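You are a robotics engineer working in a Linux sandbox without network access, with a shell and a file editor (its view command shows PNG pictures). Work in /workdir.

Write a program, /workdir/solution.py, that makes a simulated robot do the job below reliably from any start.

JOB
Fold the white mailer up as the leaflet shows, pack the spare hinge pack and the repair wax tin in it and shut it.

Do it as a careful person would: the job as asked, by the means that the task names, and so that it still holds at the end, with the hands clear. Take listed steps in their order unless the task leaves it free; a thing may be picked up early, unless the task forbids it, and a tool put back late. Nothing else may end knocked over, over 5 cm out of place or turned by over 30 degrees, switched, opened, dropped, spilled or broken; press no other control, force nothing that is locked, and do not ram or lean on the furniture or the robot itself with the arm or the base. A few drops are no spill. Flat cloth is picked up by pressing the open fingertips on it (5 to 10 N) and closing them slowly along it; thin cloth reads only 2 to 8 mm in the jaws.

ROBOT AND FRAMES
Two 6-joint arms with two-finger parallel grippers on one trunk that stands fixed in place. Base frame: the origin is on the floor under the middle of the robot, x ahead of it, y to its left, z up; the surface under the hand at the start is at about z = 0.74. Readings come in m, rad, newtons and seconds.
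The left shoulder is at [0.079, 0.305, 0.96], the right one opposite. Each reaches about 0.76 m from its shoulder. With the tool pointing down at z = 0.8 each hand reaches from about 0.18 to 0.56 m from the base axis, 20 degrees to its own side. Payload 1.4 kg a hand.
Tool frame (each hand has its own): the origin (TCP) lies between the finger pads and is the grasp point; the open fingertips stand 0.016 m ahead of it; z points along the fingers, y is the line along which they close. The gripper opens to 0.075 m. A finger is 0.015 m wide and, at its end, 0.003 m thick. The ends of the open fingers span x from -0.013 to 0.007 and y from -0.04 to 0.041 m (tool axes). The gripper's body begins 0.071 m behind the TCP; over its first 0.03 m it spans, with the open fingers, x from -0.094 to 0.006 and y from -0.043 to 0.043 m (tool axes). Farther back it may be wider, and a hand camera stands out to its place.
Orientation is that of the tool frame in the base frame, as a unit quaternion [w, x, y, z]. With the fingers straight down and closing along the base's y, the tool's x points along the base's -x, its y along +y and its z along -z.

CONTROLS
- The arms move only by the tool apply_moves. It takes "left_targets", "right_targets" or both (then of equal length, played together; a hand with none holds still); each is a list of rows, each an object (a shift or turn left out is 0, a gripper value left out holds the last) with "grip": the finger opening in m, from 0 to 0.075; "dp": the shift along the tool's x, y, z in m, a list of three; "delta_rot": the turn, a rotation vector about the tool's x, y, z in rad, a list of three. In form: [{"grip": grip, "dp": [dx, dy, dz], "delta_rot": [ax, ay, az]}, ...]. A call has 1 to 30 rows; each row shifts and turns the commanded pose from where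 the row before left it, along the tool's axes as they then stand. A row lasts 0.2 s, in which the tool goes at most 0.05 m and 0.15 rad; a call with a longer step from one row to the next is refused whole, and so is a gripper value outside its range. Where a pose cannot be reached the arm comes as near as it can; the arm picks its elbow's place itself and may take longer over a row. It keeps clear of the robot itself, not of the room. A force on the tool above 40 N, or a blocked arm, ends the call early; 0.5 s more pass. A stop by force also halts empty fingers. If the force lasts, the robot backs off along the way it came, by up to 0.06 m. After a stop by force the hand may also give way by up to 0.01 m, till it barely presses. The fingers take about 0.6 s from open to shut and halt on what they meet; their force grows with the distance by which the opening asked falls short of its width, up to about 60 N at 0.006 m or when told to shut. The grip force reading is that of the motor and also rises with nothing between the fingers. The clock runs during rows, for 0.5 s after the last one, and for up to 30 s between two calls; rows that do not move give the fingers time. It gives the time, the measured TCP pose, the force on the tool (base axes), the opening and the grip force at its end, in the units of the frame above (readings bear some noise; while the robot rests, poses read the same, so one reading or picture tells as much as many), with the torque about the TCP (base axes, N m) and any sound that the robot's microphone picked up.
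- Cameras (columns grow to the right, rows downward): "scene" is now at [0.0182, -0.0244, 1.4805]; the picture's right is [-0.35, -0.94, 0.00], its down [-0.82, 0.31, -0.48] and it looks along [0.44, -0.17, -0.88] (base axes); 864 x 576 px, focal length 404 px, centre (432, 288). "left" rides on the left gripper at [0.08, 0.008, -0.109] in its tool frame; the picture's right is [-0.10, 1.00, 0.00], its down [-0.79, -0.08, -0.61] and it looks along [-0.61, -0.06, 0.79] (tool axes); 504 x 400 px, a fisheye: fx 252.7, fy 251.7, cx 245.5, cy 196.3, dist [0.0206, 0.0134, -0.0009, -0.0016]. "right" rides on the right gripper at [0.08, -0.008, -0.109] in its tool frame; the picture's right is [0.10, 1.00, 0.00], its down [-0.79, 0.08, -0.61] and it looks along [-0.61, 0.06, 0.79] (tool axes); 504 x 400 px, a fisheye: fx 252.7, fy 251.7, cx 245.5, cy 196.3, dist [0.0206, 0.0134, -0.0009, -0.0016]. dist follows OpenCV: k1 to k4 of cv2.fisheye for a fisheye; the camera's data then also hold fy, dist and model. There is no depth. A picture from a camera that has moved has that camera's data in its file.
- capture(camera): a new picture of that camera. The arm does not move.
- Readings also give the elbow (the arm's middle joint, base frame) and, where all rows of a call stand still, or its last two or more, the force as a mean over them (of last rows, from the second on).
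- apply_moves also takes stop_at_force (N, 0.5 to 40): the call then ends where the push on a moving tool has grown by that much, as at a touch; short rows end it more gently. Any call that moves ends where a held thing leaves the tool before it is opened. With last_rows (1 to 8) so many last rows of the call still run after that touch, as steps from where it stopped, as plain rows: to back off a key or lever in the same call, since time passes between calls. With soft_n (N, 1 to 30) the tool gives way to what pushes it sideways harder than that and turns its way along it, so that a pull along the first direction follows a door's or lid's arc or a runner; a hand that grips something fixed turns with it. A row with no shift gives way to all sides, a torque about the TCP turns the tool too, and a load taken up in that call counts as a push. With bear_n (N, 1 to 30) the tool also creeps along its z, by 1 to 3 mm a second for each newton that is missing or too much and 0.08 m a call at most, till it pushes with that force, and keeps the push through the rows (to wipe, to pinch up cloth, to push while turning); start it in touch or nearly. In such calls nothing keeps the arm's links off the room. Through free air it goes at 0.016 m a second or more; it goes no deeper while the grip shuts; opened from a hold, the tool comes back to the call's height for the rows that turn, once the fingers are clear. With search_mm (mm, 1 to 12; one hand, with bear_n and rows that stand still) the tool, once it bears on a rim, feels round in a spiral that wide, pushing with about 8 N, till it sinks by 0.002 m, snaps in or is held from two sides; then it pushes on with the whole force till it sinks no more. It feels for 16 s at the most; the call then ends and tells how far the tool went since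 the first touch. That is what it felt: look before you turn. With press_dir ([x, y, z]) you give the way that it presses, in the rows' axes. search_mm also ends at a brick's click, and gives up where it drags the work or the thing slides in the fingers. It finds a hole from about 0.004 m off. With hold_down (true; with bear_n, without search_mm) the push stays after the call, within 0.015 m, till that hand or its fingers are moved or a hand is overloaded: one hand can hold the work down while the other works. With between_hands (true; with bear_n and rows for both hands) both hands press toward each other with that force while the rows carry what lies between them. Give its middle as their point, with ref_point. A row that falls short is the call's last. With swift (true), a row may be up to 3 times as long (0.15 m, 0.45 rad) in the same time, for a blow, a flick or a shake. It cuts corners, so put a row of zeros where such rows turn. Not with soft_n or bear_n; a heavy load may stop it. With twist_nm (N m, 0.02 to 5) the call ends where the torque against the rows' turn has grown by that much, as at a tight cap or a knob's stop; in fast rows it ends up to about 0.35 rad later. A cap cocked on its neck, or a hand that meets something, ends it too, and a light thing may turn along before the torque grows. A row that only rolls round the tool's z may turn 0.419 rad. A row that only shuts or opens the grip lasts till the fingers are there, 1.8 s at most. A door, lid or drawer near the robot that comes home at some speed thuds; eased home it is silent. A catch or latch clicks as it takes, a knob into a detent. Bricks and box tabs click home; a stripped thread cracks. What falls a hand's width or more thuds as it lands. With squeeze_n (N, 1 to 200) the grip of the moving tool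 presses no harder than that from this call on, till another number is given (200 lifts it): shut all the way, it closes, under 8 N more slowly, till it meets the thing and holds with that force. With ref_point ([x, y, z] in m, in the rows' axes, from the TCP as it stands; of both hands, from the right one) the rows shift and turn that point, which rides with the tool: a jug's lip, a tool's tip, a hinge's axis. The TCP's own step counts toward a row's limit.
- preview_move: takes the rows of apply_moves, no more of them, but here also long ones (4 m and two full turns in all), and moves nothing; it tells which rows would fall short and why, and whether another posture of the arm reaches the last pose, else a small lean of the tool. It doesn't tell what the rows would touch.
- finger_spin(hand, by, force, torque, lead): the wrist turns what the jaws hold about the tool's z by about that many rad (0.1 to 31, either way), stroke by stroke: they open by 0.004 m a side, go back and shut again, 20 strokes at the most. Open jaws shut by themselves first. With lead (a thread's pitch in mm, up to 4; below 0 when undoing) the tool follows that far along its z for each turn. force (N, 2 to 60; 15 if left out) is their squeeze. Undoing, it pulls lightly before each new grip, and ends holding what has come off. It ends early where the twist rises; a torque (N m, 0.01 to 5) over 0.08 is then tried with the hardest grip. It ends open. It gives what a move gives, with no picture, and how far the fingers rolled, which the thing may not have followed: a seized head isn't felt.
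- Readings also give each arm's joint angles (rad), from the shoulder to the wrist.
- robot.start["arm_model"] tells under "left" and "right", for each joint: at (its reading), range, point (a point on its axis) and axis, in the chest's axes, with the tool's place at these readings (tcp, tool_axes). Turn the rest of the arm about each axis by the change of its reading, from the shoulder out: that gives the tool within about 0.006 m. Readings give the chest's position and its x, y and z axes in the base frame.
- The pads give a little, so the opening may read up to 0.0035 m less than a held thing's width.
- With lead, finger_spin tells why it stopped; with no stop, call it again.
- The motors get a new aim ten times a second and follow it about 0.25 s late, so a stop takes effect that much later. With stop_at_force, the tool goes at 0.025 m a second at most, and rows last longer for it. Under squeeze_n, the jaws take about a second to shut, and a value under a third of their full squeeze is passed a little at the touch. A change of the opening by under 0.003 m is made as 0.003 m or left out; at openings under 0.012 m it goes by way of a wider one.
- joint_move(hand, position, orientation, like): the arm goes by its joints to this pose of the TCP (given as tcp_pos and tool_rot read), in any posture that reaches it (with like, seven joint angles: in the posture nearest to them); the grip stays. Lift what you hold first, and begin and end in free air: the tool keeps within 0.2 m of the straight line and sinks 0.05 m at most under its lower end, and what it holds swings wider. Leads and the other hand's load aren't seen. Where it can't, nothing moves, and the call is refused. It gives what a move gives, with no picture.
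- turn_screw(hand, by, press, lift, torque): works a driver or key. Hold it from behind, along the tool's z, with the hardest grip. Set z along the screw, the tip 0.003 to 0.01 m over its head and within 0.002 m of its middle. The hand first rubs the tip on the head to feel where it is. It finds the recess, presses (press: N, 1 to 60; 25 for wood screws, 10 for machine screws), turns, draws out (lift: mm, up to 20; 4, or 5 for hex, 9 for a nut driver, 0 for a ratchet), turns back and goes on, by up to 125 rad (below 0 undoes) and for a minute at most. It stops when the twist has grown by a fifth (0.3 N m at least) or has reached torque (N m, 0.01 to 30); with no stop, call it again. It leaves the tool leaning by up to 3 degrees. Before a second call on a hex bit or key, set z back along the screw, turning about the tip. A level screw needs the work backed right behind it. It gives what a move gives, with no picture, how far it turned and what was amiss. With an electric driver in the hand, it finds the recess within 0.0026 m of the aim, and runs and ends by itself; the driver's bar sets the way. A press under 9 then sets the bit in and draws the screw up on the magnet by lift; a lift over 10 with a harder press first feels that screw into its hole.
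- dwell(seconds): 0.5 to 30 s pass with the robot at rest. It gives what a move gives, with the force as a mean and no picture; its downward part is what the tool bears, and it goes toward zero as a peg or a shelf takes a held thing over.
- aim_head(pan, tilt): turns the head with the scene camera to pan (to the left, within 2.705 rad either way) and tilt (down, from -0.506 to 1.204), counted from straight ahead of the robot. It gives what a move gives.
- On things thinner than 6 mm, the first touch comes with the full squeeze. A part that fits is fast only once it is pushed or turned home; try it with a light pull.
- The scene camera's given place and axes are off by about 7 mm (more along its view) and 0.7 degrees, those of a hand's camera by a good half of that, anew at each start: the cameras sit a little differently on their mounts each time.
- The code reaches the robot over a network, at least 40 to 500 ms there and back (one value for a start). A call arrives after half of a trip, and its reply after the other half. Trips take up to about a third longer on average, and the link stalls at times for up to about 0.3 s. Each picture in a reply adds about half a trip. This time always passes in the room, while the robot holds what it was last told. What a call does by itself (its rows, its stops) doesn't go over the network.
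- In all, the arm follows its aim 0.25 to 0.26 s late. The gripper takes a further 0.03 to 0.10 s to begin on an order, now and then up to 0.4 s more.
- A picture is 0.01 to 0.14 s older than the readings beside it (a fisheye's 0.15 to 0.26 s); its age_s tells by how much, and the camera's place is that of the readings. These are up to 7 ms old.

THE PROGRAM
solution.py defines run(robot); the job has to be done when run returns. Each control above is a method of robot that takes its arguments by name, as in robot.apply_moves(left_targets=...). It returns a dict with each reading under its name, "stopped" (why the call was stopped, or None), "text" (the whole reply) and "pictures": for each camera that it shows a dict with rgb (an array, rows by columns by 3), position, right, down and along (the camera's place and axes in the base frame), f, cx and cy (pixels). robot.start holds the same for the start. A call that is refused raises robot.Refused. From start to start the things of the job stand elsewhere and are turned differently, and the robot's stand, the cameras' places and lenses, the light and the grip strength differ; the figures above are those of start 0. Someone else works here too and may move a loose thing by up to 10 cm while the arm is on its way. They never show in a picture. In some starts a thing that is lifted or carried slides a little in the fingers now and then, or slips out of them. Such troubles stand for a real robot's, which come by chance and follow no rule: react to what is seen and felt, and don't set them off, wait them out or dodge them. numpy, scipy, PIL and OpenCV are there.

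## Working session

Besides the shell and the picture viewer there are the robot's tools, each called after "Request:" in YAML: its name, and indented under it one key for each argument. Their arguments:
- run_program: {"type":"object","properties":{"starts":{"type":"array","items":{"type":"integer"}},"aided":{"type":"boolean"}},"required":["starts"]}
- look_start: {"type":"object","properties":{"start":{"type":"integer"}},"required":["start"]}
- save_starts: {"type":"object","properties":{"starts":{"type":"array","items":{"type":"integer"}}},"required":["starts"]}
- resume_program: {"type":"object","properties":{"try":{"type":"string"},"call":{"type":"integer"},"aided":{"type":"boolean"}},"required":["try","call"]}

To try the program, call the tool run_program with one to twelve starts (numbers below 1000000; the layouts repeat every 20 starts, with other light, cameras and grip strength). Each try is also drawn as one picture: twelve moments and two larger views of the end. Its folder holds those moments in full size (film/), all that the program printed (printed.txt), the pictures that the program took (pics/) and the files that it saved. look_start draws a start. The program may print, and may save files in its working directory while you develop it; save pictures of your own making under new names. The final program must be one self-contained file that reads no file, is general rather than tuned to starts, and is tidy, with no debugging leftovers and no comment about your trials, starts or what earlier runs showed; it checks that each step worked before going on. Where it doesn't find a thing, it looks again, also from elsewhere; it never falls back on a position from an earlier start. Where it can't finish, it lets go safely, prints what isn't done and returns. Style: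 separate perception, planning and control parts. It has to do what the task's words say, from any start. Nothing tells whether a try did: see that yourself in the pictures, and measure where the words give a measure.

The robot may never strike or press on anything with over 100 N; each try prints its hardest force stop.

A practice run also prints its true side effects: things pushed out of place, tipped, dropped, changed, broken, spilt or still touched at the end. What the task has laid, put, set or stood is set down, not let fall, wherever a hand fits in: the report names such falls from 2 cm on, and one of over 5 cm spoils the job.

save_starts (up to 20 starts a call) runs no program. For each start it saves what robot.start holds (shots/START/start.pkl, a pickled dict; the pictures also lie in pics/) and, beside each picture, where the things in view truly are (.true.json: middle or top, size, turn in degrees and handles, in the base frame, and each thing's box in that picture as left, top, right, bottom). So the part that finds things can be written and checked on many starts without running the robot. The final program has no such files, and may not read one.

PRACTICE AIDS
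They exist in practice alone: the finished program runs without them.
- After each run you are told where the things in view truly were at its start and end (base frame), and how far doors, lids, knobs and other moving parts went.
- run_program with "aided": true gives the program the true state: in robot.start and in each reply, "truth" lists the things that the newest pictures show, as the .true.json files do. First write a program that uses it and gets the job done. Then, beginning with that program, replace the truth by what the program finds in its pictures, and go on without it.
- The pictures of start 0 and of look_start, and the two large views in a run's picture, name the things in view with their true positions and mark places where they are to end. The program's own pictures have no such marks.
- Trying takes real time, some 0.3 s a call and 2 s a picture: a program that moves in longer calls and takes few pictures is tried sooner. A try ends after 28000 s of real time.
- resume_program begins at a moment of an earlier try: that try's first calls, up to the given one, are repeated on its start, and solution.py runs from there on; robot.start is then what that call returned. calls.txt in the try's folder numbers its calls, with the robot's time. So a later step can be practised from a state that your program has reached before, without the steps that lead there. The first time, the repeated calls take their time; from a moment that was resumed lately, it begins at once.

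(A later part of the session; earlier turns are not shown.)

Request:
run_program:
  starts: [100,101,102,103,104,105,106,107,108,109]

```text
start 100: the program ran to its end; ended at 1593 s after 758 calls; force stops 0; side effects: none; picture: runs/088_start100/film.png
truly, at the start (base frame, m): white mailer middle [0.388, -0.162, 0.741], turned -52.0 degrees; spare hinge pack middle [0.351, 0.258, 0.75], turned 98.0 degrees; white mailer inside top [0.391, -0.16, 0.743], turned -52.0 degrees; repair wax tin middle [0.471, -0.55, 0.749], turned -140.0 degrees; white mailer left inner wall middle [0.258, 0.006, 0.741], turned to 0.0 degrees (shut 90.0, open 0.0); white mailer left wall top middle [0.28, -0.022, 0.741], turned to 0.0 degrees (shut 90.0, open 0.0); white mailer left outer wall middle [0.302, -0.051, 0.741], turned to 0.0 degrees (shut 90.0, open 0.0); white mailer left back ear middle [0.383, 0.004, 0.741], turned to 0.0 degrees (shut 90.0, open 0.0); white mailer left front ear middle [0.228, -0.115, 0.741], turned to -0.0 degrees (shut 90.0, open 0.0); white mailer left lid wing middle [0.471, 0.054, 0.741], turned to 0.0 degrees (shut 90.0, open 0.0); white mailer back wall middle [0.466, -0.102, 0.741], turned to -0.0 degrees (shut 90.0, open 0.0); white mailer front wall middle [0.309, -0.223, 0.741], turned to 0.0 degrees (shut 90.0, open 0.0); white mailer lid middle [0.544, -0.043, 0.741], turned to 0.0 degrees (shut 90.0, open 0.0); white mailer right front ear middle [0.392, -0.329, 0.741], turned to -0.0 degrees (shut 90.0, open 0.0); white mailer tuck flap middle [0.618, 0.014, 0.741], turned to -0.0 degrees (shut 90.0, open 0.0); white mailer right back ear middle [0.547, -0.21, 0.741], turned to 0.0 degrees (shut 90.0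, open 0.0)
truly, at the end (base frame, m): white mailer middle [0.391, 0.001, 0.741], turned -89.0 degrees; spare hinge pack middle [0.401, 0.039, 0.753], turned -179.0 degrees; white mailer left wall top middle [0.389, 0.106, 0.806], turned to 91.0 degrees (shut 90.0, open 0.0)
truly, parts that move: white mailer left inner wall turns from 90 (shut) to 0 (open) degrees: 0 at the start, 0 to 106.9 on the way, 88.4 at the end; white mailer left wall top turns from 90 (shut) to 0 (open) degrees: 0 at the start, -0.4 to 98.6 on the way, 91 at the end; white mailer left outer wall turns from 90 (shut) to 0 (open) degrees: 0 at the start, 0 to 90.4 on the way, 89.6 at the end; white mailer left back ear turns from 90 (shut) to 0 (open) degrees: 0 at the start, -27.6 to 170.6 on the way, 89.6 at the end; white mailer left front ear turns from 90 (shut) to 0 (open) degrees: -0 at the start, -68.8 to 171.1 on the way, 89.6 at the end; white mailer left lid wing turns from 90 (shut) to 0 (open) degrees: 0 at the start, 0 to 169.9 on the way, 89.7 at the end; white mailer back wall turns from 90 (shut) to 0 (open) degrees: -0 at the start, -0 to 148.3 on the way, 91.1 at the end; white mailer front wall turns from 90 (shut) to 0 (open) degrees: 0 at the start, 0 to 158.8 on the way, 89.3 at the end
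The mailer is folded, packed and shut.

start 101: the program ran to its end; ended at 1633 s after 750 calls; force stops 0; side effects: none; picture: runs/088_start101/film.png
truly, at the start (base frame, m): white mailer middle [0.379, -0.145, 0.741], turned -97.0 degrees; spare hinge pack middle [0.357, 0.299, 0.75], turned -124.0 degrees; white mailer inside top [0.383, -0.145, 0.743], turned -97.0 degrees; repair wax tin middle [0.56, -0.416, 0.749], turned 115.0 degrees; white mailer left inner wall middle [0.405, 0.066, 0.741], turned to 0.0 degrees (shut 90.0, open 0.0); white mailer left front ear middle [0.298, 0.001, 0.741], turned to -0.0 degrees (shut 90.0, open 0.0); white mailer left wall top middle [0.401, 0.031, 0.741], turned to 0.0 degrees (shut 90.0, open 0.0); white mailer left outer wall middle [0.396, -0.005, 0.741], turned to 0.0 degrees (shut 90.0, open 0.0); white mailer left back ear middle [0.492, -0.023, 0.741], turned to 0.0 degrees (shut 90.0, open 0.0); white mailer front wall middle [0.281, -0.132, 0.741], turned to 0.0 degrees (shut 90.0, open 0.0); white mailer right inner wall middle [0.352, -0.355, 0.741], turned to 0.0 degrees (shut 90.0, open 0.0); white mailer right wall top middle [0.357, -0.32, 0.741], turned to 0.0 degrees (shut 90.0, open 0.0); white mailer back wall middle [0.477, -0.157, 0.741], turned to -0.0 degrees (shut 90.0, open 0.0); white mailer left lid wing middle [0.59, -0.049, 0.741], turned to 0.0 degrees (shut 90.0, open 0.0); white mailer right outer wall middle [0.361, -0.284, 0.741], turned to 0.0 degrees (shut 90.0, open 0.0); white mailer right front ear middle [0.265, -0.266, 0.741], turned to -0.0 degrees (shut 90.0, open 0.0)
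truly, at the end (base frame, m): spare hinge pack middle [0.403, 0.031, 0.753], turned 176.0 degrees; white mailer right wall top middle [0.391, -0.116, 0.807], turned to 90.4 degrees (shut 90.0, open 0.0); white mailer right outer wall middle [0.391, -0.119, 0.774], turned to 89.6 degrees (shut 90.0, open 0.0); white mailer right inner wall middle [0.392, -0.112, 0.774], turned to 89.0 degrees (shut 90.0, open 0.0); white mailer right lid wing middle [0.392, -0.108, 0.78], turned to 90.0 degrees (shut 90.0, open 0.0)
truly, parts that move: white mailer left inner wall turns from 90 (shut) to 0 (open) degrees: 0 at the start, 0 to 106.7 on the way, 85.3 at the end; white mailer left front ear turns from 90 (shut) to 0 (open) degrees: -0 at the start, -69.6 to 172 on the way, 89.6 at the end; white mailer left wall top turns from 90 (shut) to 0 (open) degrees: 0 at the start, -0.4 to 98.7 on the way, 94.1 at the end; white mailer left outer wall turns from 90 (shut) to 0 (open) degrees: 0 at the start, -0.3 to 90.4 on the way, 89.6 at the end; white mailer left back ear turns from 90 (shut) to 0 (open) degrees: 0 at the start, -28.4 to 172 on the way, 89.6 at the end; white mailer front wall turns from 90 (shut) to 0 (open) degrees: 0 at the start, 0 to 158.7 on the way, 89.6 at the end; white mailer right inner wall turns from 90 (shut) to 0 (open) degrees: 0 at the start, 0 to 104.3 on the way, 89 at the end; white mailer right wall top turns from 90 (shut) to 0 (open) degrees: 0 at the start, 0 to 99.1 on the way, 90.4 at the end
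the right hand is held back by 15 mm
The mailer is folded, packed and shut.

start 102: the program ran to its end; ended at 1704 s after 842 calls; force stops 0; side effects: none; picture: runs/088_start102/film.png
truly, at the start (base frame, m): white mailer middle [0.453, -0.042, 0.741], turned 77.0 degrees; spare hinge pack middle [0.342, 0.272, 0.75], turned 5.0 degrees; white mailer inside top [0.45, -0.042, 0.743], turned 77.0 degrees; repair wax tin middle [0.415, -0.485, 0.749], turned 168.0 degrees; white mailer right lid wing middle [0.287, 0.12, 0.741], turned to 0.0 degrees (shut 90.0, open 0.0); white mailer right back ear middle [0.388, 0.111, 0.741], turned to 0.0 degrees (shut 90.0, open 0.0); white mailer left back ear middle [0.328, -0.152, 0.741], turned to 0.0 degrees (shut 90.0, open 0.0); white mailer left inner wall middle [0.406, -0.249, 0.741], turned to 0.0 degrees (shut 90.0, open 0.0); white mailer left wall top middle [0.414, -0.215, 0.741], turned to 0.0 degrees (shut 90.0, open 0.0); white mailer lid middle [0.262, 0.001, 0.741], turned to 0.0 degrees (shut 90.0, open 0.0); white mailer back wall middle [0.357, -0.02, 0.741], turned to -0.0 degrees (shut 90.0, open 0.0); white mailer left outer wall middle [0.422, -0.18, 0.741], turned to 0.0 degrees (shut 90.0, open 0.0); white mailer left lid wing middle [0.234, -0.117, 0.741], turned to 0.0 degrees (shut 90.0, open 0.0); white mailer tuck flap middle [0.17, 0.022, 0.741], turned to -0.0 degrees (shut 90.0, open 0.0); white mailer right outer wall middle [0.485, 0.095, 0.741], turned to 0.0 degrees (shut 90.0, open 0.0); white mailer right wall top middle [0.493, 0.13, 0.741], turned to 0.0 degrees (shut 90.0, open 0.0)
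truly, at the end (base frame, m): white mailer middle [0.384, 0.0, 0.741], turned -87.0 degrees; spare hinge pack middle [0.388, 0.039, 0.753], turned 3.0 degrees
truly, parts that move: white mailer right lid wing turns from 90 (shut) to 0 (open) degrees: 0 at the start, 0 to 168 on the way, 89.1 at the end; white mailer right back ear turns from 90 (shut) to 0 (open) degrees: 0 at the start, -28 to 172 on the way, 89.6 at the end; white mailer left back ear turns from 90 (shut) to 0 (open) degrees: 0 at the start, -27 to 172 on the way, 89.6 at the end; white mailer left inner wall turns from 90 (shut) to 0 (open) degrees: 0 at the start, 0 to 107.5 on the way, 86 at the end; white mailer left wall top turns from 90 (shut) to 0 (open) degrees: 0 at the start, -0.4 to 98.5 on the way, 93.3 at the end; white mailer lid turns from 90 (shut) to 0 (open) degrees: 0 at the start, -3.5 to 91.3 on the way, 91.3 at the end; white mailer back wall turns from 90 (shut) to 0 (open) degrees: -0 at the start, -0 to 148.2 on the way, 90.7 at the end; white mailer left outer wall turns from 90 (shut) to 0 (open) degrees: 0 at the start, -0.1 to 90.4 on the way, 89.6 at the end
The mailer is folded, packed and shut.

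start 103: the program ran to its end; ended at 1642 s after 751 calls; force stops 0; side effects: none; picture: runs/088_start103/film.png
truly, at the start (base frame, m): white mailer middle [0.368, 0.092, 0.741], turned -108.0 degrees; spare hinge pack middle [0.538, 0.346, 0.75], turned 157.0 degrees; white mailer inside top [0.372, 0.09, 0.743], turned -108.0 degrees; repair wax tin middle [0.377, -0.23, 0.749], turned 2.0 degrees; white mailer right front ear middle [0.233, -0.006, 0.741], turned to -0.0 degrees (shut 90.0, open 0.0); white mailer right wall top middle [0.313, -0.076, 0.741], turned to 0.0 degrees (shut 90.0, open 0.0); white mailer right outer wall middle [0.324, -0.042, 0.741], turned to 0.0 degrees (shut 90.0, open 0.0); white mailer right inner wall middle [0.301, -0.11, 0.741], turned to 0.0 degrees (shut 90.0, open 0.0); white mailer right back ear middle [0.419, -0.067, 0.741], turned to 0.0 degrees (shut 90.0, open 0.0); white mailer front wall middle [0.274, 0.123, 0.741], turned to 0.0 degrees (shut 90.0, open 0.0); white mailer back wall middle [0.462, 0.061, 0.741], turned to -0.0 degrees (shut 90.0, open 0.0); white mailer right lid wing middle [0.518, -0.086, 0.741], turned to 0.0 degrees (shut 90.0, open 0.0); white mailer lid middle [0.555, 0.03, 0.741], turned to 0.0 degrees (shut 90.0, open 0.0); white mailer left front ear middle [0.317, 0.25, 0.741], turned to -0.0 degrees (shut 90.0, open 0.0); white mailer left outer wall middle [0.412, 0.226, 0.741], turned to 0.0 degrees (shut 90.0, open 0.0); white mailer left inner wall middle [0.434, 0.293, 0.741], turned to 0.0 degrees (shut 90.0, open 0.0)
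truly, at the end (base frame, m): white mailer middle [0.385, 0.002, 0.741], turned -86.0 degrees; spare hinge pack middle [0.38, 0.039, 0.753], turned -178.0 degrees
truly, parts that move: white mailer right front ear turns from 90 (shut) to 0 (open) degrees: -0 at the start, -45.6 to 170.8 on the way, 89.6 at the end; white mailer right wall top turns from 90 (shut) to 0 (open) degrees: 0 at the start, 0 to 99 on the way, 89 at the end; white mailer right outer wall turns from 90 (shut) to 0 (open) degrees: 0 at the start, -4.3 to 90.4 on the way, 89.6 at the end; white mailer right inner wall turns from 90 (shut) to 0 (open) degrees: 0 at the start, 0 to 109.8 on the way, 90.3 at the end; white mailer right back ear turns from 90 (shut) to 0 (open) degrees: 0 at the start, -28.4 to 172 on the way, 89.6 at the end; white mailer front wall turns from 90 (shut) to 0 (open) degrees: 0 at the start, 0 to 152 on the way, 89.6 at the end; white mailer back wall turns from 90 (shut) to 0 (open) degrees: -0 at the start, -0 to 148.1 on the way, 90.7 at the end; white mailer right lid wing turns from 90 (shut) to 0 (open) degrees: 0 at the start, 0 to 168.3 on the way, 89.1 at the end
the right hand's jaws stand at 0.0 mm
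a move was cut short: stopped in row 6 (left hand): the held thing left the tool; the commanded pose is now the measured one
The mailer is folded, packed and shut.

start 104: the program ran to its end; ended at 1850 s after 862 calls; force stops 0; side effects: none; picture: runs/088_start104/film.png
truly, at the start (base frame, m): white mailer middle [0.494, -0.126, 0.741], turned 156.0 degrees; spare hinge pack middle [0.384, 0.162, 0.75], turned -70.0 degrees; white mailer inside top [0.492, -0.13, 0.743], turned 156.0 degrees; repair wax tin middle [0.49, -0.499, 0.749], turned 114.0 degrees; white mailer right inner wall middle [0.301, -0.038, 0.741], turned to 0.0 degrees (shut 90.0, open 0.0); white mailer right wall top middle [0.333, -0.053, 0.741], turned to 0.0 degrees (shut 90.0, open 0.0); white mailer right front ear middle [0.412, 0.019, 0.741], turned to -0.0 degrees (shut 90.0, open 0.0); white mailer right outer wall middle [0.366, -0.068, 0.741], turned to 0.0 degrees (shut 90.0, open 0.0); white mailer right back ear middle [0.331, -0.159, 0.741], turned to 0.0 degrees (shut 90.0, open 0.0); white mailer tuck flap middle [0.374, -0.39, 0.741], turned to -0.0 degrees (shut 90.0, open 0.0); white mailer front wall middle [0.535, -0.036, 0.741], turned to 0.0 degrees (shut 90.0, open 0.0); white mailer right lid wing middle [0.302, -0.256, 0.741], turned to 0.0 degrees (shut 90.0, open 0.0); white mailer lid middle [0.413, -0.305, 0.741], turned to 0.0 degrees (shut 90.0, open 0.0); white mailer back wall middle [0.453, -0.216, 0.741], turned to -0.0 degrees (shut 90.0, open 0.0); white mailer left lid wing middle [0.523, -0.356, 0.741], turned to 0.0 degrees (shut 90.0, open 0.0)
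truly, at the end (base frame, m): white mailer middle [0.388, 0.002, 0.741], turned -89.0 degrees; spare hinge pack middle [0.392, 0.04, 0.753], turned 0.0 degrees
truly, parts that move: white mailer right inner wall turns from 90 (shut) to 0 (open) degrees: 0 at the start, -0.2 to 103.5 on the way, 91 at the end; white mailer right wall top turns from 90 (shut) to 0 (open) degrees: 0 at the start, -0.1 to 98.9 on the way, 88.3 at the end; white mailer right front ear turns from 90 (shut) to 0 (open) degrees: -0 at the start, -70.9 to 169.1 on the way, 89.6 at the end; white mailer right outer wall turns from 90 (shut) to 0 (open) degrees: 0 at the start, -6.8 to 90.4 on the way, 89.6 at the end; white mailer right back ear turns from 90 (shut) to 0 (open) degrees: 0 at the start, -28.8 to 172 on the way, 89.6 at the end; white mailer tuck flap turns from 90 (shut) to 0 (open) degrees: -0 at the start, -1.3 to 110.7 on the way, 88.1 at the end; white mailer front wall turns from 90 (shut) to 0 (open) degrees: 0 at the start, 0 to 158.7 on the way, 89.7 at the end; white mailer right lid wing turns from 90 (shut) to 0 (open) degrees: 0 at the start, 0 to 167.8 on the way, 89.1 at the end
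The mailer is folded, packed and shut.

start 105: the program ran to its end; ended at 1791 s after 840 calls; force stops 0; side effects: none; picture: runs/088_start105/film.png
truly, at the start (base frame, m): white mailer middle [0.454, -0.075, 0.741], turned -114.0 degrees; spare hinge pack middle [0.586, 0.37, 0.75], turned 87.0 degrees; white mailer inside top [0.457, -0.077, 0.743], turned -114.0 degrees; repair wax tin middle [0.489, -0.4, 0.749], turned 53.0 degrees; white mailer right inner wall middle [0.368, -0.269, 0.741], turned to 0.0 degrees (shut 90.0, open 0.0); white mailer right wall top middle [0.383, -0.237, 0.741], turned to 0.0 degrees (shut 90.0, open 0.0); white mailer right outer wall middle [0.397, -0.204, 0.741], turned to 0.0 degrees (shut 90.0, open 0.0); white mailer right front ear middle [0.31, -0.159, 0.741], turned to -0.0 degrees (shut 90.0, open 0.0); white mailer right back ear middle [0.489, -0.238, 0.741], turned to 0.0 degrees (shut 90.0, open 0.0); white mailer left front ear middle [0.419, 0.088, 0.741], turned to -0.0 degrees (shut 90.0, open 0.0)
truly, at the end (base frame, m): white mailer middle [0.391, -0.009, 0.741], turned -89.0 degrees; spare hinge pack middle [0.392, 0.031, 0.753], turned 2.0 degrees; white mailer right wall top middle [0.393, -0.115, 0.807], turned to 88.6 degrees (shut 90.0, open 0.0); white mailer right outer wall middle [0.393, -0.118, 0.774], turned to 89.6 degrees (shut 90.0, open 0.0)
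truly, parts that move: white mailer right inner wall turns from 90 (shut) to 0 (open) degrees: 0 at the start, 0 to 107.4 on the way, 90.8 at the end; white mailer right wall top turns from 90 (shut) to 0 (open) degrees: 0 at the start, 0 to 99.1 on the way, 88.6 at the end; white mailer right outer wall turns from 90 (shut) to 0 (open) degrees: 0 at the start, -6.1 to 90.4 on the way, 89.6 at the end; white mailer right front ear turns from 90 (shut) to 0 (open) degrees: -0 at the start, -52.7 to 170.9 on the way, 89.6 at the end; white mailer right back ear turns from 90 (shut) to 0 (open) degrees: 0 at the start, -26.7 to 172 on the way, 89.6 at the end; white mailer left front ear turns from 90 (shut) to 0 (open) degrees: -0 at the start, -52.3 to 171.2 on the way, 89.6 at the end; white mailer front wall turns from 90 (shut) to 0 (open) degrees: 0 at the start, 0 to 153.7 on the way, 89.4 at the end; white mailer back wall turns from 90 (shut) to 0 (open) degrees: -0 at the start, -0 to 147.6 on the way, 90.7 at the end
the right hand's jaws stand at 0.0 mm
The mailer is folded, packed and shut.

start 106: the program ran to its end; ended at 1958 s after 903 calls; force stops 0; side effects: none; picture: runs/088_start106/film.png
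truly, at the start (base frame, m): white mailer middle [0.454, -0.044, 0.741], turned -119.0 degrees; spare hinge pack middle [0.665, 0.25, 0.75], turned 115.0 degrees; white mailer inside top [0.458, -0.046, 0.743], turned -119.0 degrees; repair wax tin middle [0.554, -0.379, 0.749], turned 55.0 degrees; white mailer right front ear middle [0.304, -0.115, 0.741], turned to -0.0 degrees (shut 90.0, open 0.0); white mailer right outer wall middle [0.386, -0.168, 0.741], turned to 0.0 degrees (shut 90.0, open 0.0); white mailer right wall top middle [0.369, -0.199, 0.741], turned to 0.0 degrees (shut 90.0, open 0.0); white mailer right inner wall middle [0.352, -0.23, 0.741], turned to 0.0 degrees (shut 90.0, open 0.0); white mailer front wall middle [0.367, 0.003, 0.741], turned to 0.0 degrees (shut 90.0, open 0.0); white mailer right back ear middle [0.475, -0.209, 0.741], turned to 0.0 degrees (shut 90.0, open 0.0); white mailer back wall middle [0.541, -0.092, 0.741], turned to -0.0 degrees (shut 90.0, open 0.0); white mailer left front ear middle [0.433, 0.121, 0.741], turned to -0.0 degrees (shut 90.0, open 0.0); white mailer right lid wing middle [0.569, -0.246, 0.741], turned to 0.0 degrees (shut 90.0, open 0.0); white mailer left outer wall middle [0.522, 0.08, 0.741], turned to 0.0 degrees (shut 90.0, open 0.0); white mailer lid middle [0.626, -0.138, 0.741], turned to 0.0 degrees (shut 90.0, open 0.0); white mailer left wall top middle [0.539, 0.111, 0.741], turned to 0.0 degrees (shut 90.0, open 0.0)
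truly, at the end (base frame, m): spare hinge pack middle [0.397, 0.034, 0.753], turned -176.0 degrees
truly, parts that move: white mailer right front ear turns from 90 (shut) to 0 (open) degrees: -0 at the start, -60 to 170.7 on the way, 89.6 at the end; white mailer right outer wall turns from 90 (shut) to 0 (open) degrees: 0 at the start, -4.5 to 90.4 on the way, 89.6 at the end; white mailer right wall top turns from 90 (shut) to 0 (open) degrees: 0 at the start, 0 to 99 on the way, 89.2 at the end; white mailer right inner wall turns from 90 (shut) to 0 (open) degrees: 0 at the start, 0 to 109.6 on the way, 90.2 at the end; white mailer front wall turns from 90 (shut) to 0 (open) degrees: 0 at the start, 0 to 155.9 on the way, 89.5 at the end; white mailer right back ear turns from 90 (shut) to 0 (open) degrees: 0 at the start, -28.5 to 169.4 on the way, 89.6 at the end; white mailer back wall turns from 90 (shut) to 0 (open) degrees: -0 at the start, -0.1 to 148.3 on the way, 90.6 at the end; white mailer left front ear turns from 90 (shut) to 0 (open) degrees: -0 at the start, -59.8 to 172 on the way, 89.6 at the end
a move was cut short: stopped in row 2 (right hand): the arm was blocked (hand on something outside); the commanded pose is now the measured one
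Not done, from shutting the lid on: the lid doesn't stay shut

start 107: the program ran to its end; ended at 1554 s after 759 calls; force stops 0; side effects: none; picture: runs/088_start107/film.png
truly, at the start (base frame, m): white mailer middle [0.348, -0.082, 0.741], turned -80.0 degrees; spare hinge pack middle [0.376, 0.283, 0.75], turned 69.0 degrees; white mailer inside top [0.352, -0.081, 0.743], turned -80.0 degrees; repair wax tin middle [0.483, -0.503, 0.749], turned -126.0 degrees; white mailer left outer wall middle [0.324, 0.057, 0.741], turned to 0.0 degrees (shut 90.0, open 0.0); white mailer left front ear middle [0.229, 0.035, 0.741], turned to -0.0 degrees (shut 90.0, open 0.0); white mailer left wall top middle [0.318, 0.093, 0.741], turned to 0.0 degrees (shut 90.0, open 0.0); white mailer left inner wall middle [0.313, 0.127, 0.741], turned to 0.0 degrees (shut 90.0, open 0.0); white mailer left back ear middle [0.422, 0.067, 0.741], turned to 0.0 degrees (shut 90.0, open 0.0); white mailer front wall middle [0.25, -0.098, 0.741], turned to 0.0 degrees (shut 90.0, open 0.0); white mailer right front ear middle [0.274, -0.231, 0.741], turned to -0.0 degrees (shut 90.0, open 0.0); white mailer back wall middle [0.446, -0.065, 0.741], turned to -0.0 degrees (shut 90.0, open 0.0); white mailer right outer wall middle [0.371, -0.221, 0.741], turned to 0.0 degrees (shut 90.0, open 0.0); white mailer right wall top middle [0.377, -0.256, 0.741], turned to 0.0 degrees (shut 90.0, open 0.0); white mailer right inner wall middle [0.383, -0.291, 0.741], turned to 0.0 degrees (shut 90.0, open 0.0); white mailer left lid wing middle [0.523, 0.071, 0.741], turned to 0.0 degrees (shut 90.0, open 0.0)
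truly, at the end (base frame, m): white mailer middle [0.387, 0.008, 0.741], turned -88.0 degrees; spare hinge pack middle [0.389, 0.046, 0.753], turned 2.0 degrees; white mailer left wall top middle [0.384, 0.113, 0.806], turned to 93.4 degrees (shut 90.0, open 0.0); white mailer left outer wall middle [0.384, 0.117, 0.774], turned to 89.6 degrees (shut 90.0, open 0.0)
truly, parts that move: white mailer left outer wall turns from 90 (shut) to 0 (open) degrees: 0 at the start, -0.3 to 90.4 on the way, 89.6 at the end; white mailer left front ear turns from 90 (shut) to 0 (open) degrees: -0 at the start, -54 to 171.1 on the way, 89.6 at the end; white mailer left wall top turns from 90 (shut) to 0 (open) degrees: 0 at the start, -0.4 to 99.1 on the way, 93.4 at the end; white mailer left inner wall turns from 90 (shut) to 0 (open) degrees: 0 at the start, 0 to 107.4 on the way, 86 at the end; white mailer left back ear turns from 90 (shut) to 0 (open) degrees: 0 at the start, -29.1 to 172 on the way, 89.6 at the end; white mailer front wall turns from 90 (shut) to 0 (open) degrees: 0 at the start, 0 to 154.3 on the way, 89.3 at the end; white mailer right front ear turns from 90 (shut) to 0 (open) degrees: -0 at the start, -54.3 to 169.7 on the way, 89.6 at the end; white mailer back wall turns from 90 (shut) to 0 (open) degrees: -0 at the start, -0 to 149.1 on the way, 91 at the end
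The mailer is folded, packed and shut.

start 108: the program ran to its end; ended at 2075 s after 908 calls; force stops 0; side effects: none; picture: runs/088_start108/film.png
truly, at the start (base frame, m): white mailer middle [0.391, -0.033, 0.741], turned 129.0 degrees; spare hinge pack middle [0.477, 0.303, 0.75], turned -29.0 degrees; white mailer inside top [0.387, -0.036, 0.743], turned 129.0 degrees; repair wax tin middle [0.433, -0.363, 0.749], turned -72.0 degrees; white mailer back wall middle [0.313, -0.095, 0.741], turned to -0.0 degrees (shut 90.0, open 0.0); white mailer lid middle [0.237, -0.156, 0.741], turned to -0.0 degrees (shut 90.0, open 0.0); white mailer left back ear middle [0.398, -0.2, 0.741], turned to 0.0 degrees (shut 90.0, open 0.0); white mailer left lid wing middle [0.312, -0.252, 0.741], turned to 0.0 degrees (shut 90.0, open 0.0); white mailer tuck flap middle [0.164, -0.215, 0.741], turned to -0.0 degrees (shut 90.0, open 0.0); white mailer right lid wing middle [0.16, -0.062, 0.741], turned to 0.0 degrees (shut 90.0, open 0.0); white mailer right back ear middle [0.23, 0.011, 0.741], turned to 0.0 degrees (shut 90.0, open 0.0); white mailer left outer wall middle [0.479, -0.143, 0.741], turned to 0.0 degrees (shut 90.0, open 0.0); white mailer left wall top middle [0.501, -0.171, 0.741], turned to 0.0 degrees (shut 90.0, open 0.0); white mailer right outer wall middle [0.303, 0.077, 0.741], turned to 0.0 degrees (shut 90.0, open 0.0); white mailer left inner wall middle [0.523, -0.199, 0.741], turned to 0.0 degrees (shut 90.0, open 0.0); white mailer front wall middle [0.468, 0.028, 0.741], turned to 0.0 degrees (shut 90.0, open 0.0)
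truly, at the end (base frame, m): white mailer middle [0.39, -0.005, 0.741], turned -92.0 degrees; spare hinge pack middle [0.397, 0.034, 0.753], turned -2.0 degrees; white mailer right wall top middle [0.387, -0.11, 0.807], turned to 89.7 degrees (shut 90.0, open 0.0); white mailer right outer wall middle [0.387, -0.114, 0.774], turned to 89.6 degrees (shut 90.0, open 0.0)
truly, parts that move: white mailer back wall turns from 90 (shut) to 0 (open) degrees: -0 at the start, -0 to 148.4 on the way, 90.7 at the end; white mailer lid turns from 90 (shut) to 0 (open) degrees: -0 at the start, -3.1 to 91.3 on the way, 91.3 at the end; white mailer left back ear turns from 90 (shut) to 0 (open) degrees: 0 at the start, -27.7 to 172 on the way, 89.6 at the end; white mailer left lid wing turns from 90 (shut) to 0 (open) degrees: 0 at the start, 0 to 171 on the way, 91.1 at the end; white mailer tuck flap turns from 90 (shut) to 0 (open) degrees: -0 at the start, -0.1 to 112.1 on the way, 88.3 at the end; white mailer right lid wing turns from 90 (shut) to 0 (open) degrees: 0 at the start, 0 to 169.1 on the way, 90.1 at the end; white mailer right back ear turns from 90 (shut) to 0 (open) degrees: 0 at the start, -28.8 to 171.4 on the way, 89.6 at the end; white mailer left outer wall turns from 90 (shut) to 0 (open) degrees: 0 at the start, -0.4 to 90.4 on the way, 89.6 at the end
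the right hand is held back by 14 mm
the right hand's jaws stand at 0.0 mm
The mailer is folded, packed and shut.

start 109: the program ran to its end; ended at 1662 s after 773 calls; force stops 0; side effects: none; picture: runs/088_start109/film.png
truly, at the start (base frame, m): white mailer middle [0.374, 0.016, 0.741], turned -153.0 degrees; spare hinge pack middle [0.341, 0.231, 0.75], turned 154.0 degrees; white mailer inside top [0.376, 0.012, 0.743], turned -153.0 degrees; repair wax tin middle [0.37, -0.34, 0.749], turned 65.0 degrees; white mailer right lid wing middle [0.357, -0.216, 0.741], turned to 0.0 degrees (shut 90.0, open 0.0); white mailer right back ear middle [0.299, -0.133, 0.741], turned to 0.0 degrees (shut 90.0, open 0.0); white mailer lid middle [0.464, -0.159, 0.741], turned to 0.0 degrees (shut 90.0, open 0.0); white mailer back wall middle [0.419, -0.073, 0.741], turned to -0.0 degrees (shut 90.0, open 0.0); white mailer front wall middle [0.329, 0.103, 0.741], turned to 0.0 degrees (shut 90.0, open 0.0); white mailer tuck flap middle [0.507, -0.243, 0.741], turned to -0.0 degrees (shut 90.0, open 0.0); white mailer right outer wall middle [0.249, -0.049, 0.741], turned to -0.0 degrees (shut 90.0, open 0.0); white mailer right wall top middle [0.217, -0.065, 0.741], turned to -0.0 degrees (shut 90.0, open 0.0); white mailer right inner wall middle [0.185, -0.082, 0.741], turned to -0.0 degrees (shut 90.0, open 0.0); white mailer right front ear middle [0.209, 0.041, 0.741], turned to -0.0 degrees (shut 90.0, open 0.0); white mailer left front ear middle [0.449, 0.164, 0.741], turned to -0.0 degrees (shut 90.0, open 0.0); white mailer left lid wing middle [0.573, -0.105, 0.741], turned to 0.0 degrees (shut 90.0, open 0.0)
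truly, at the end (base frame, m): white mailer middle [0.387, -0.001, 0.741], turned -90.0 degrees; spare hinge pack middle [0.389, 0.036, 0.753], turned 180.0 degrees; white mailer right wall top middle [0.387, -0.107, 0.807], turned to 89.0 degrees (shut 90.0, open 0.0)
truly, parts that move: white mailer right lid wing turns from 90 (shut) to 0 (open) degrees: 0 at the start, 0 to 167.7 on the way, 89.1 at the end; white mailer right back ear turns from 90 (shut) to 0 (open) degrees: 0 at the start, -27.2 to 167.9 on the way, 89.6 at the end; white mailer lid turns from 90 (shut) to 0 (open) degrees: 0 at the start, -2.5 to 91.5 on the way, 91.4 at the end; white mailer back wall turns from 90 (shut) to 0 (open) degrees: -0 at the start, -0 to 148.1 on the way, 90.6 at the end; white mailer front wall turns from 90 (shut) to 0 (open) degrees: 0 at the start, 0 to 158.6 on the way, 89.3 at the end; white mailer tuck flap turns from 90 (shut) to 0 (open) degrees: -0 at the start, -2.3 to 118.7 on the way, 88.1 at the end; white mailer right outer wall turns from 90 (shut) to 0 (open) degrees: -0 at the start, -5.5 to 90.4 on the way, 89.6 at the end; white mailer right wall top turns from 90 (shut) to 0 (open) degrees: -0 at the start, -0 to 98.7 on the way, 89 at the end
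The mailer is folded, packed and shut.
```

```bash
cd /workdir; ls runs | tail -15; ls runs/088_start106; cat runs/088_start106/printed.txt; cmp lib.py solution.py && echo same
```

```text
087_start36
087_start37
087_start38
087_start39
087_start46
088_start100
088_start101
088_start102
088_start103
088_start104
088_start105
088_start106
088_start107
088_start108
088_start109
calls.txt
film
film.png
pics
printed.txt
solution.py
a move was cut short: stopped in row 2 (right hand): the arm was blocked (hand on something outside); the commanded pose is now the measured one
Not done, from shutting the lid on: the lid doesn't stay shut
same
```

View /workdir/runs/088_start106/film.png

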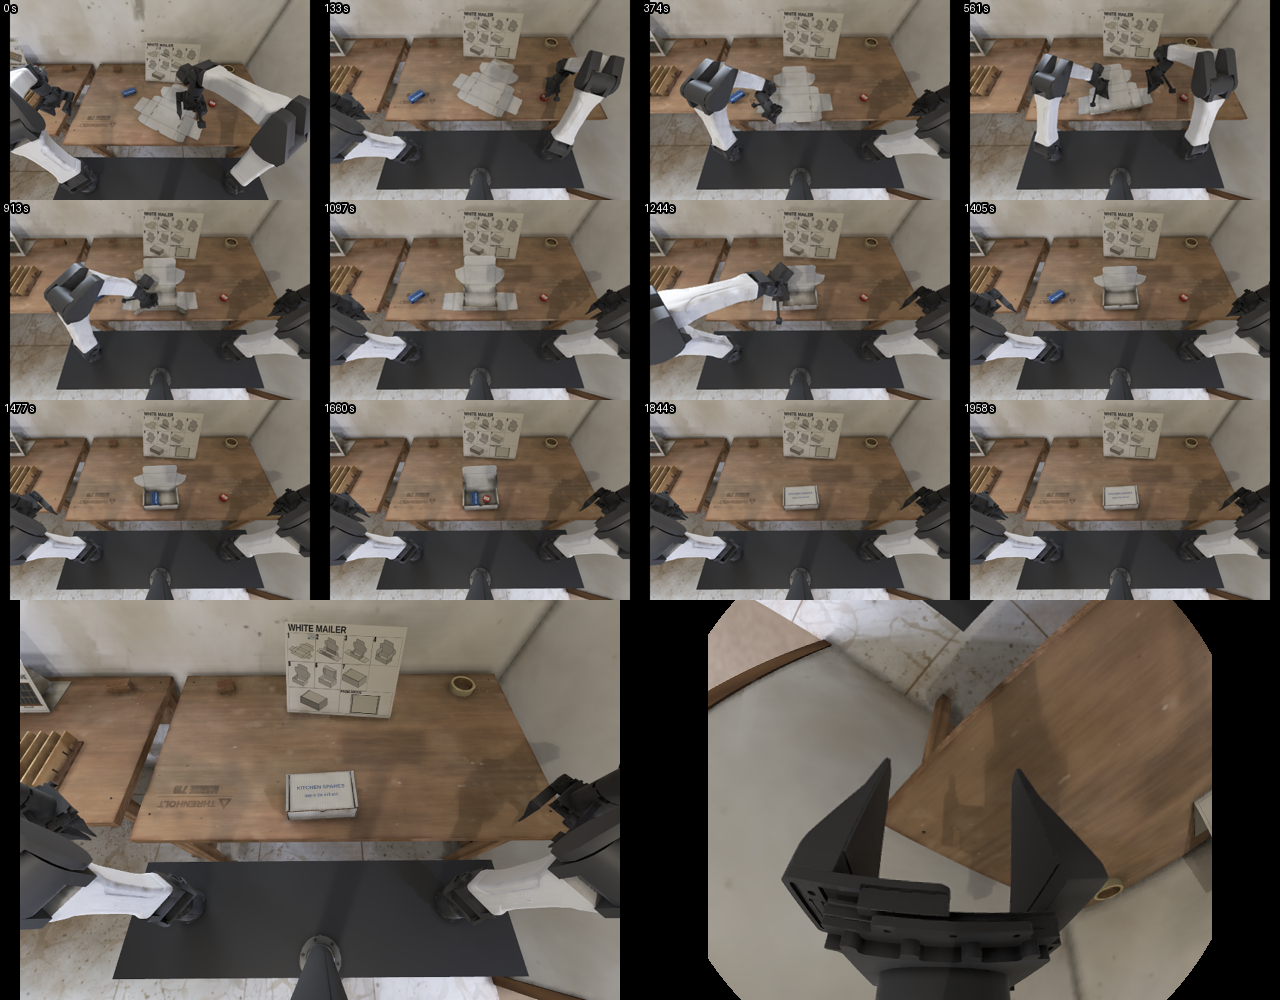

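```bash
cd /workdir; ls runs/088_start106/pics | tail -30; ls runs/088_start106/film; tail -130 runs/088_start106/calls.txt | cut -c1-170
```

```text
732_scene.json
732_scene.png
734_right.json
734_right.png
750_scene.json
750_scene.png
751_scene.json
751_scene.png
791_scene.json
791_scene.png
826_scene.json
826_scene.png
847_scene.json
847_scene.png
884_scene.json
884_scene.png
887_right.json
887_right.png
905_scene.json
905_scene.png
908_right.json
908_right.png
926_scene.json
926_scene.png
929_right.json
929_right.png
948_scene.json
948_scene.png
951_right.json
951_right.png
00_0s.png
01_133s.png
02_374s.png
03_561s.png
04_913s.png
05_1097s.png
06_1244s.png
07_1405s.png
08_1477s.png
09_1660s.png
10_1844s.png
11_1958s.png
774 1660.4 s capture
775 1665.1 s apply_moves
776 1667.7 s apply_moves
777 1669.7 s apply_moves
778 1671.4 s apply_moves
779 1672.7 s apply_moves
780 1674.0 s apply_moves
781 1677.0 s apply_moves
782 1683.6 s apply_moves
783 1686.1 s apply_moves
784 1692.9 s apply_moves
785 1697.2 s apply_moves
786 1702.0 s apply_moves
787 1704.5 s apply_moves
788 1709.6 s apply_moves
789 1712.5 s apply_moves
790 1713.4 s joint_move
791 1716.1 s apply_moves
792 1718.9 s apply_moves
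793 1721.8 s apply_moves
794 1722.7 s joint_move
795 1722.9 s capture
796 1727.1 s apply_moves
797 1729.3 s apply_moves
798 1731.3 s apply_moves
799 1733.0 s apply_moves
800 1734.3 s apply_moves
801 1735.6 s apply_moves
802 1738.6 s apply_moves
803 1742.9 s apply_moves
804 1745.2 s apply_moves
805 1746.4 s apply_moves
806 1748.9 s apply_moves
807 1750.0 s apply_moves
808 1752.6 s apply_moves
809 1754.8 s apply_moves
810 1755.9 s apply_moves
811 1757.0 s apply_moves
812 1758.8 s apply_moves
813 1760.5 s apply_moves
814 1762.2 s apply_moves
815 1764.5 s apply_moves
816 1765.8 s apply_moves
817 1766.9 s apply_moves
818 1768.1 s apply_moves
819 1770.2 s apply_moves
820 1772.1 s apply_moves
821 1773.8 s apply_moves
822 1775.3 s apply_moves
823 1777.3 s apply_moves
824 1779.4 s apply_moves
825 1783.3 s apply_moves
826 1786.2 s apply_moves
827 1787.2 s joint_move
828 1789.9 s apply_moves
829 1792.7 s apply_moves
830 1795.6 s apply_moves
831 1796.5 s joint_move
832 1796.7 s capture
833 1800.0 s apply_moves
834 1803.8 s apply_moves
835 1804.0 s capture
836 1809.1 s apply_moves
837 1812.4 s apply_moves
838 1815.5 s apply_moves
839 1816.4 s joint_move
840 1819.3 s apply_moves
841 1822.9 s apply_moves
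842 1824.4 s apply_moves
843 1825.5 s apply_moves
844 1827.0 s apply_moves
845 1828.5 s apply_moves
846 1830.3 s apply_moves
847 1831.8 s apply_moves
848 1833.7 s apply_moves
849 1835.8 s apply_moves
850 1839.8 s apply_moves
851 1842.7 s apply_moves
852 1843.6 s joint_move
853 1843.8 s capture
854 1847.2 s apply_moves
855 1850.9 s apply_moves
856 1851.1 s capture
857 1856.0 s apply_moves
858 1859.4 s apply_moves
859 1862.3 s apply_moves
860 1863.2 s joint_move
861 1866.2 s apply_moves
862 1869.7 s apply_moves
863 1871.3 s apply_moves
864 1872.4 s apply_moves
865 1873.9 s apply_moves
866 1875.5 s apply_moves
867 1877.2 s apply_moves
868 1878.8 s apply_moves
869 1880.7 s apply_moves
870 1882.9 s apply_moves
871 1887.0 s apply_moves
872 1890.0 s apply_moves
873 1891.0 s joint_move
874 1891.2 s capture
875 1894.5 s apply_moves
876 1898.2 s apply_moves
877 1898.4 s capture
878 1902.8 s apply_moves
879 1906.1 s apply_moves
880 1909.1 s apply_moves
881 1910.0 s joint_move
882 1912.9 s apply_moves
883 1916.4 s apply_moves
884 1918.0 s apply_moves
885 1919.1 s apply_moves
886 1920.2 s apply_moves
887 1921.9 s apply_moves
888 1923.4 s apply_moves
889 1925.1 s apply_moves
890 1926.7 s apply_moves
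891 1928.6 s apply_moves
892 1930.7 s apply_moves
893 1934.6 s apply_moves
894 1937.5 s apply_moves
895 1938.5 s joint_move
896 1938.7 s capture
897 1941.9 s apply_moves
898 1945.7 s apply_moves
899 1945.9 s capture
900 1950.7 s apply_moves
901 1954.0 s apply_moves
902 1957.0 s apply_moves
903 1957.9 s joint_move
```

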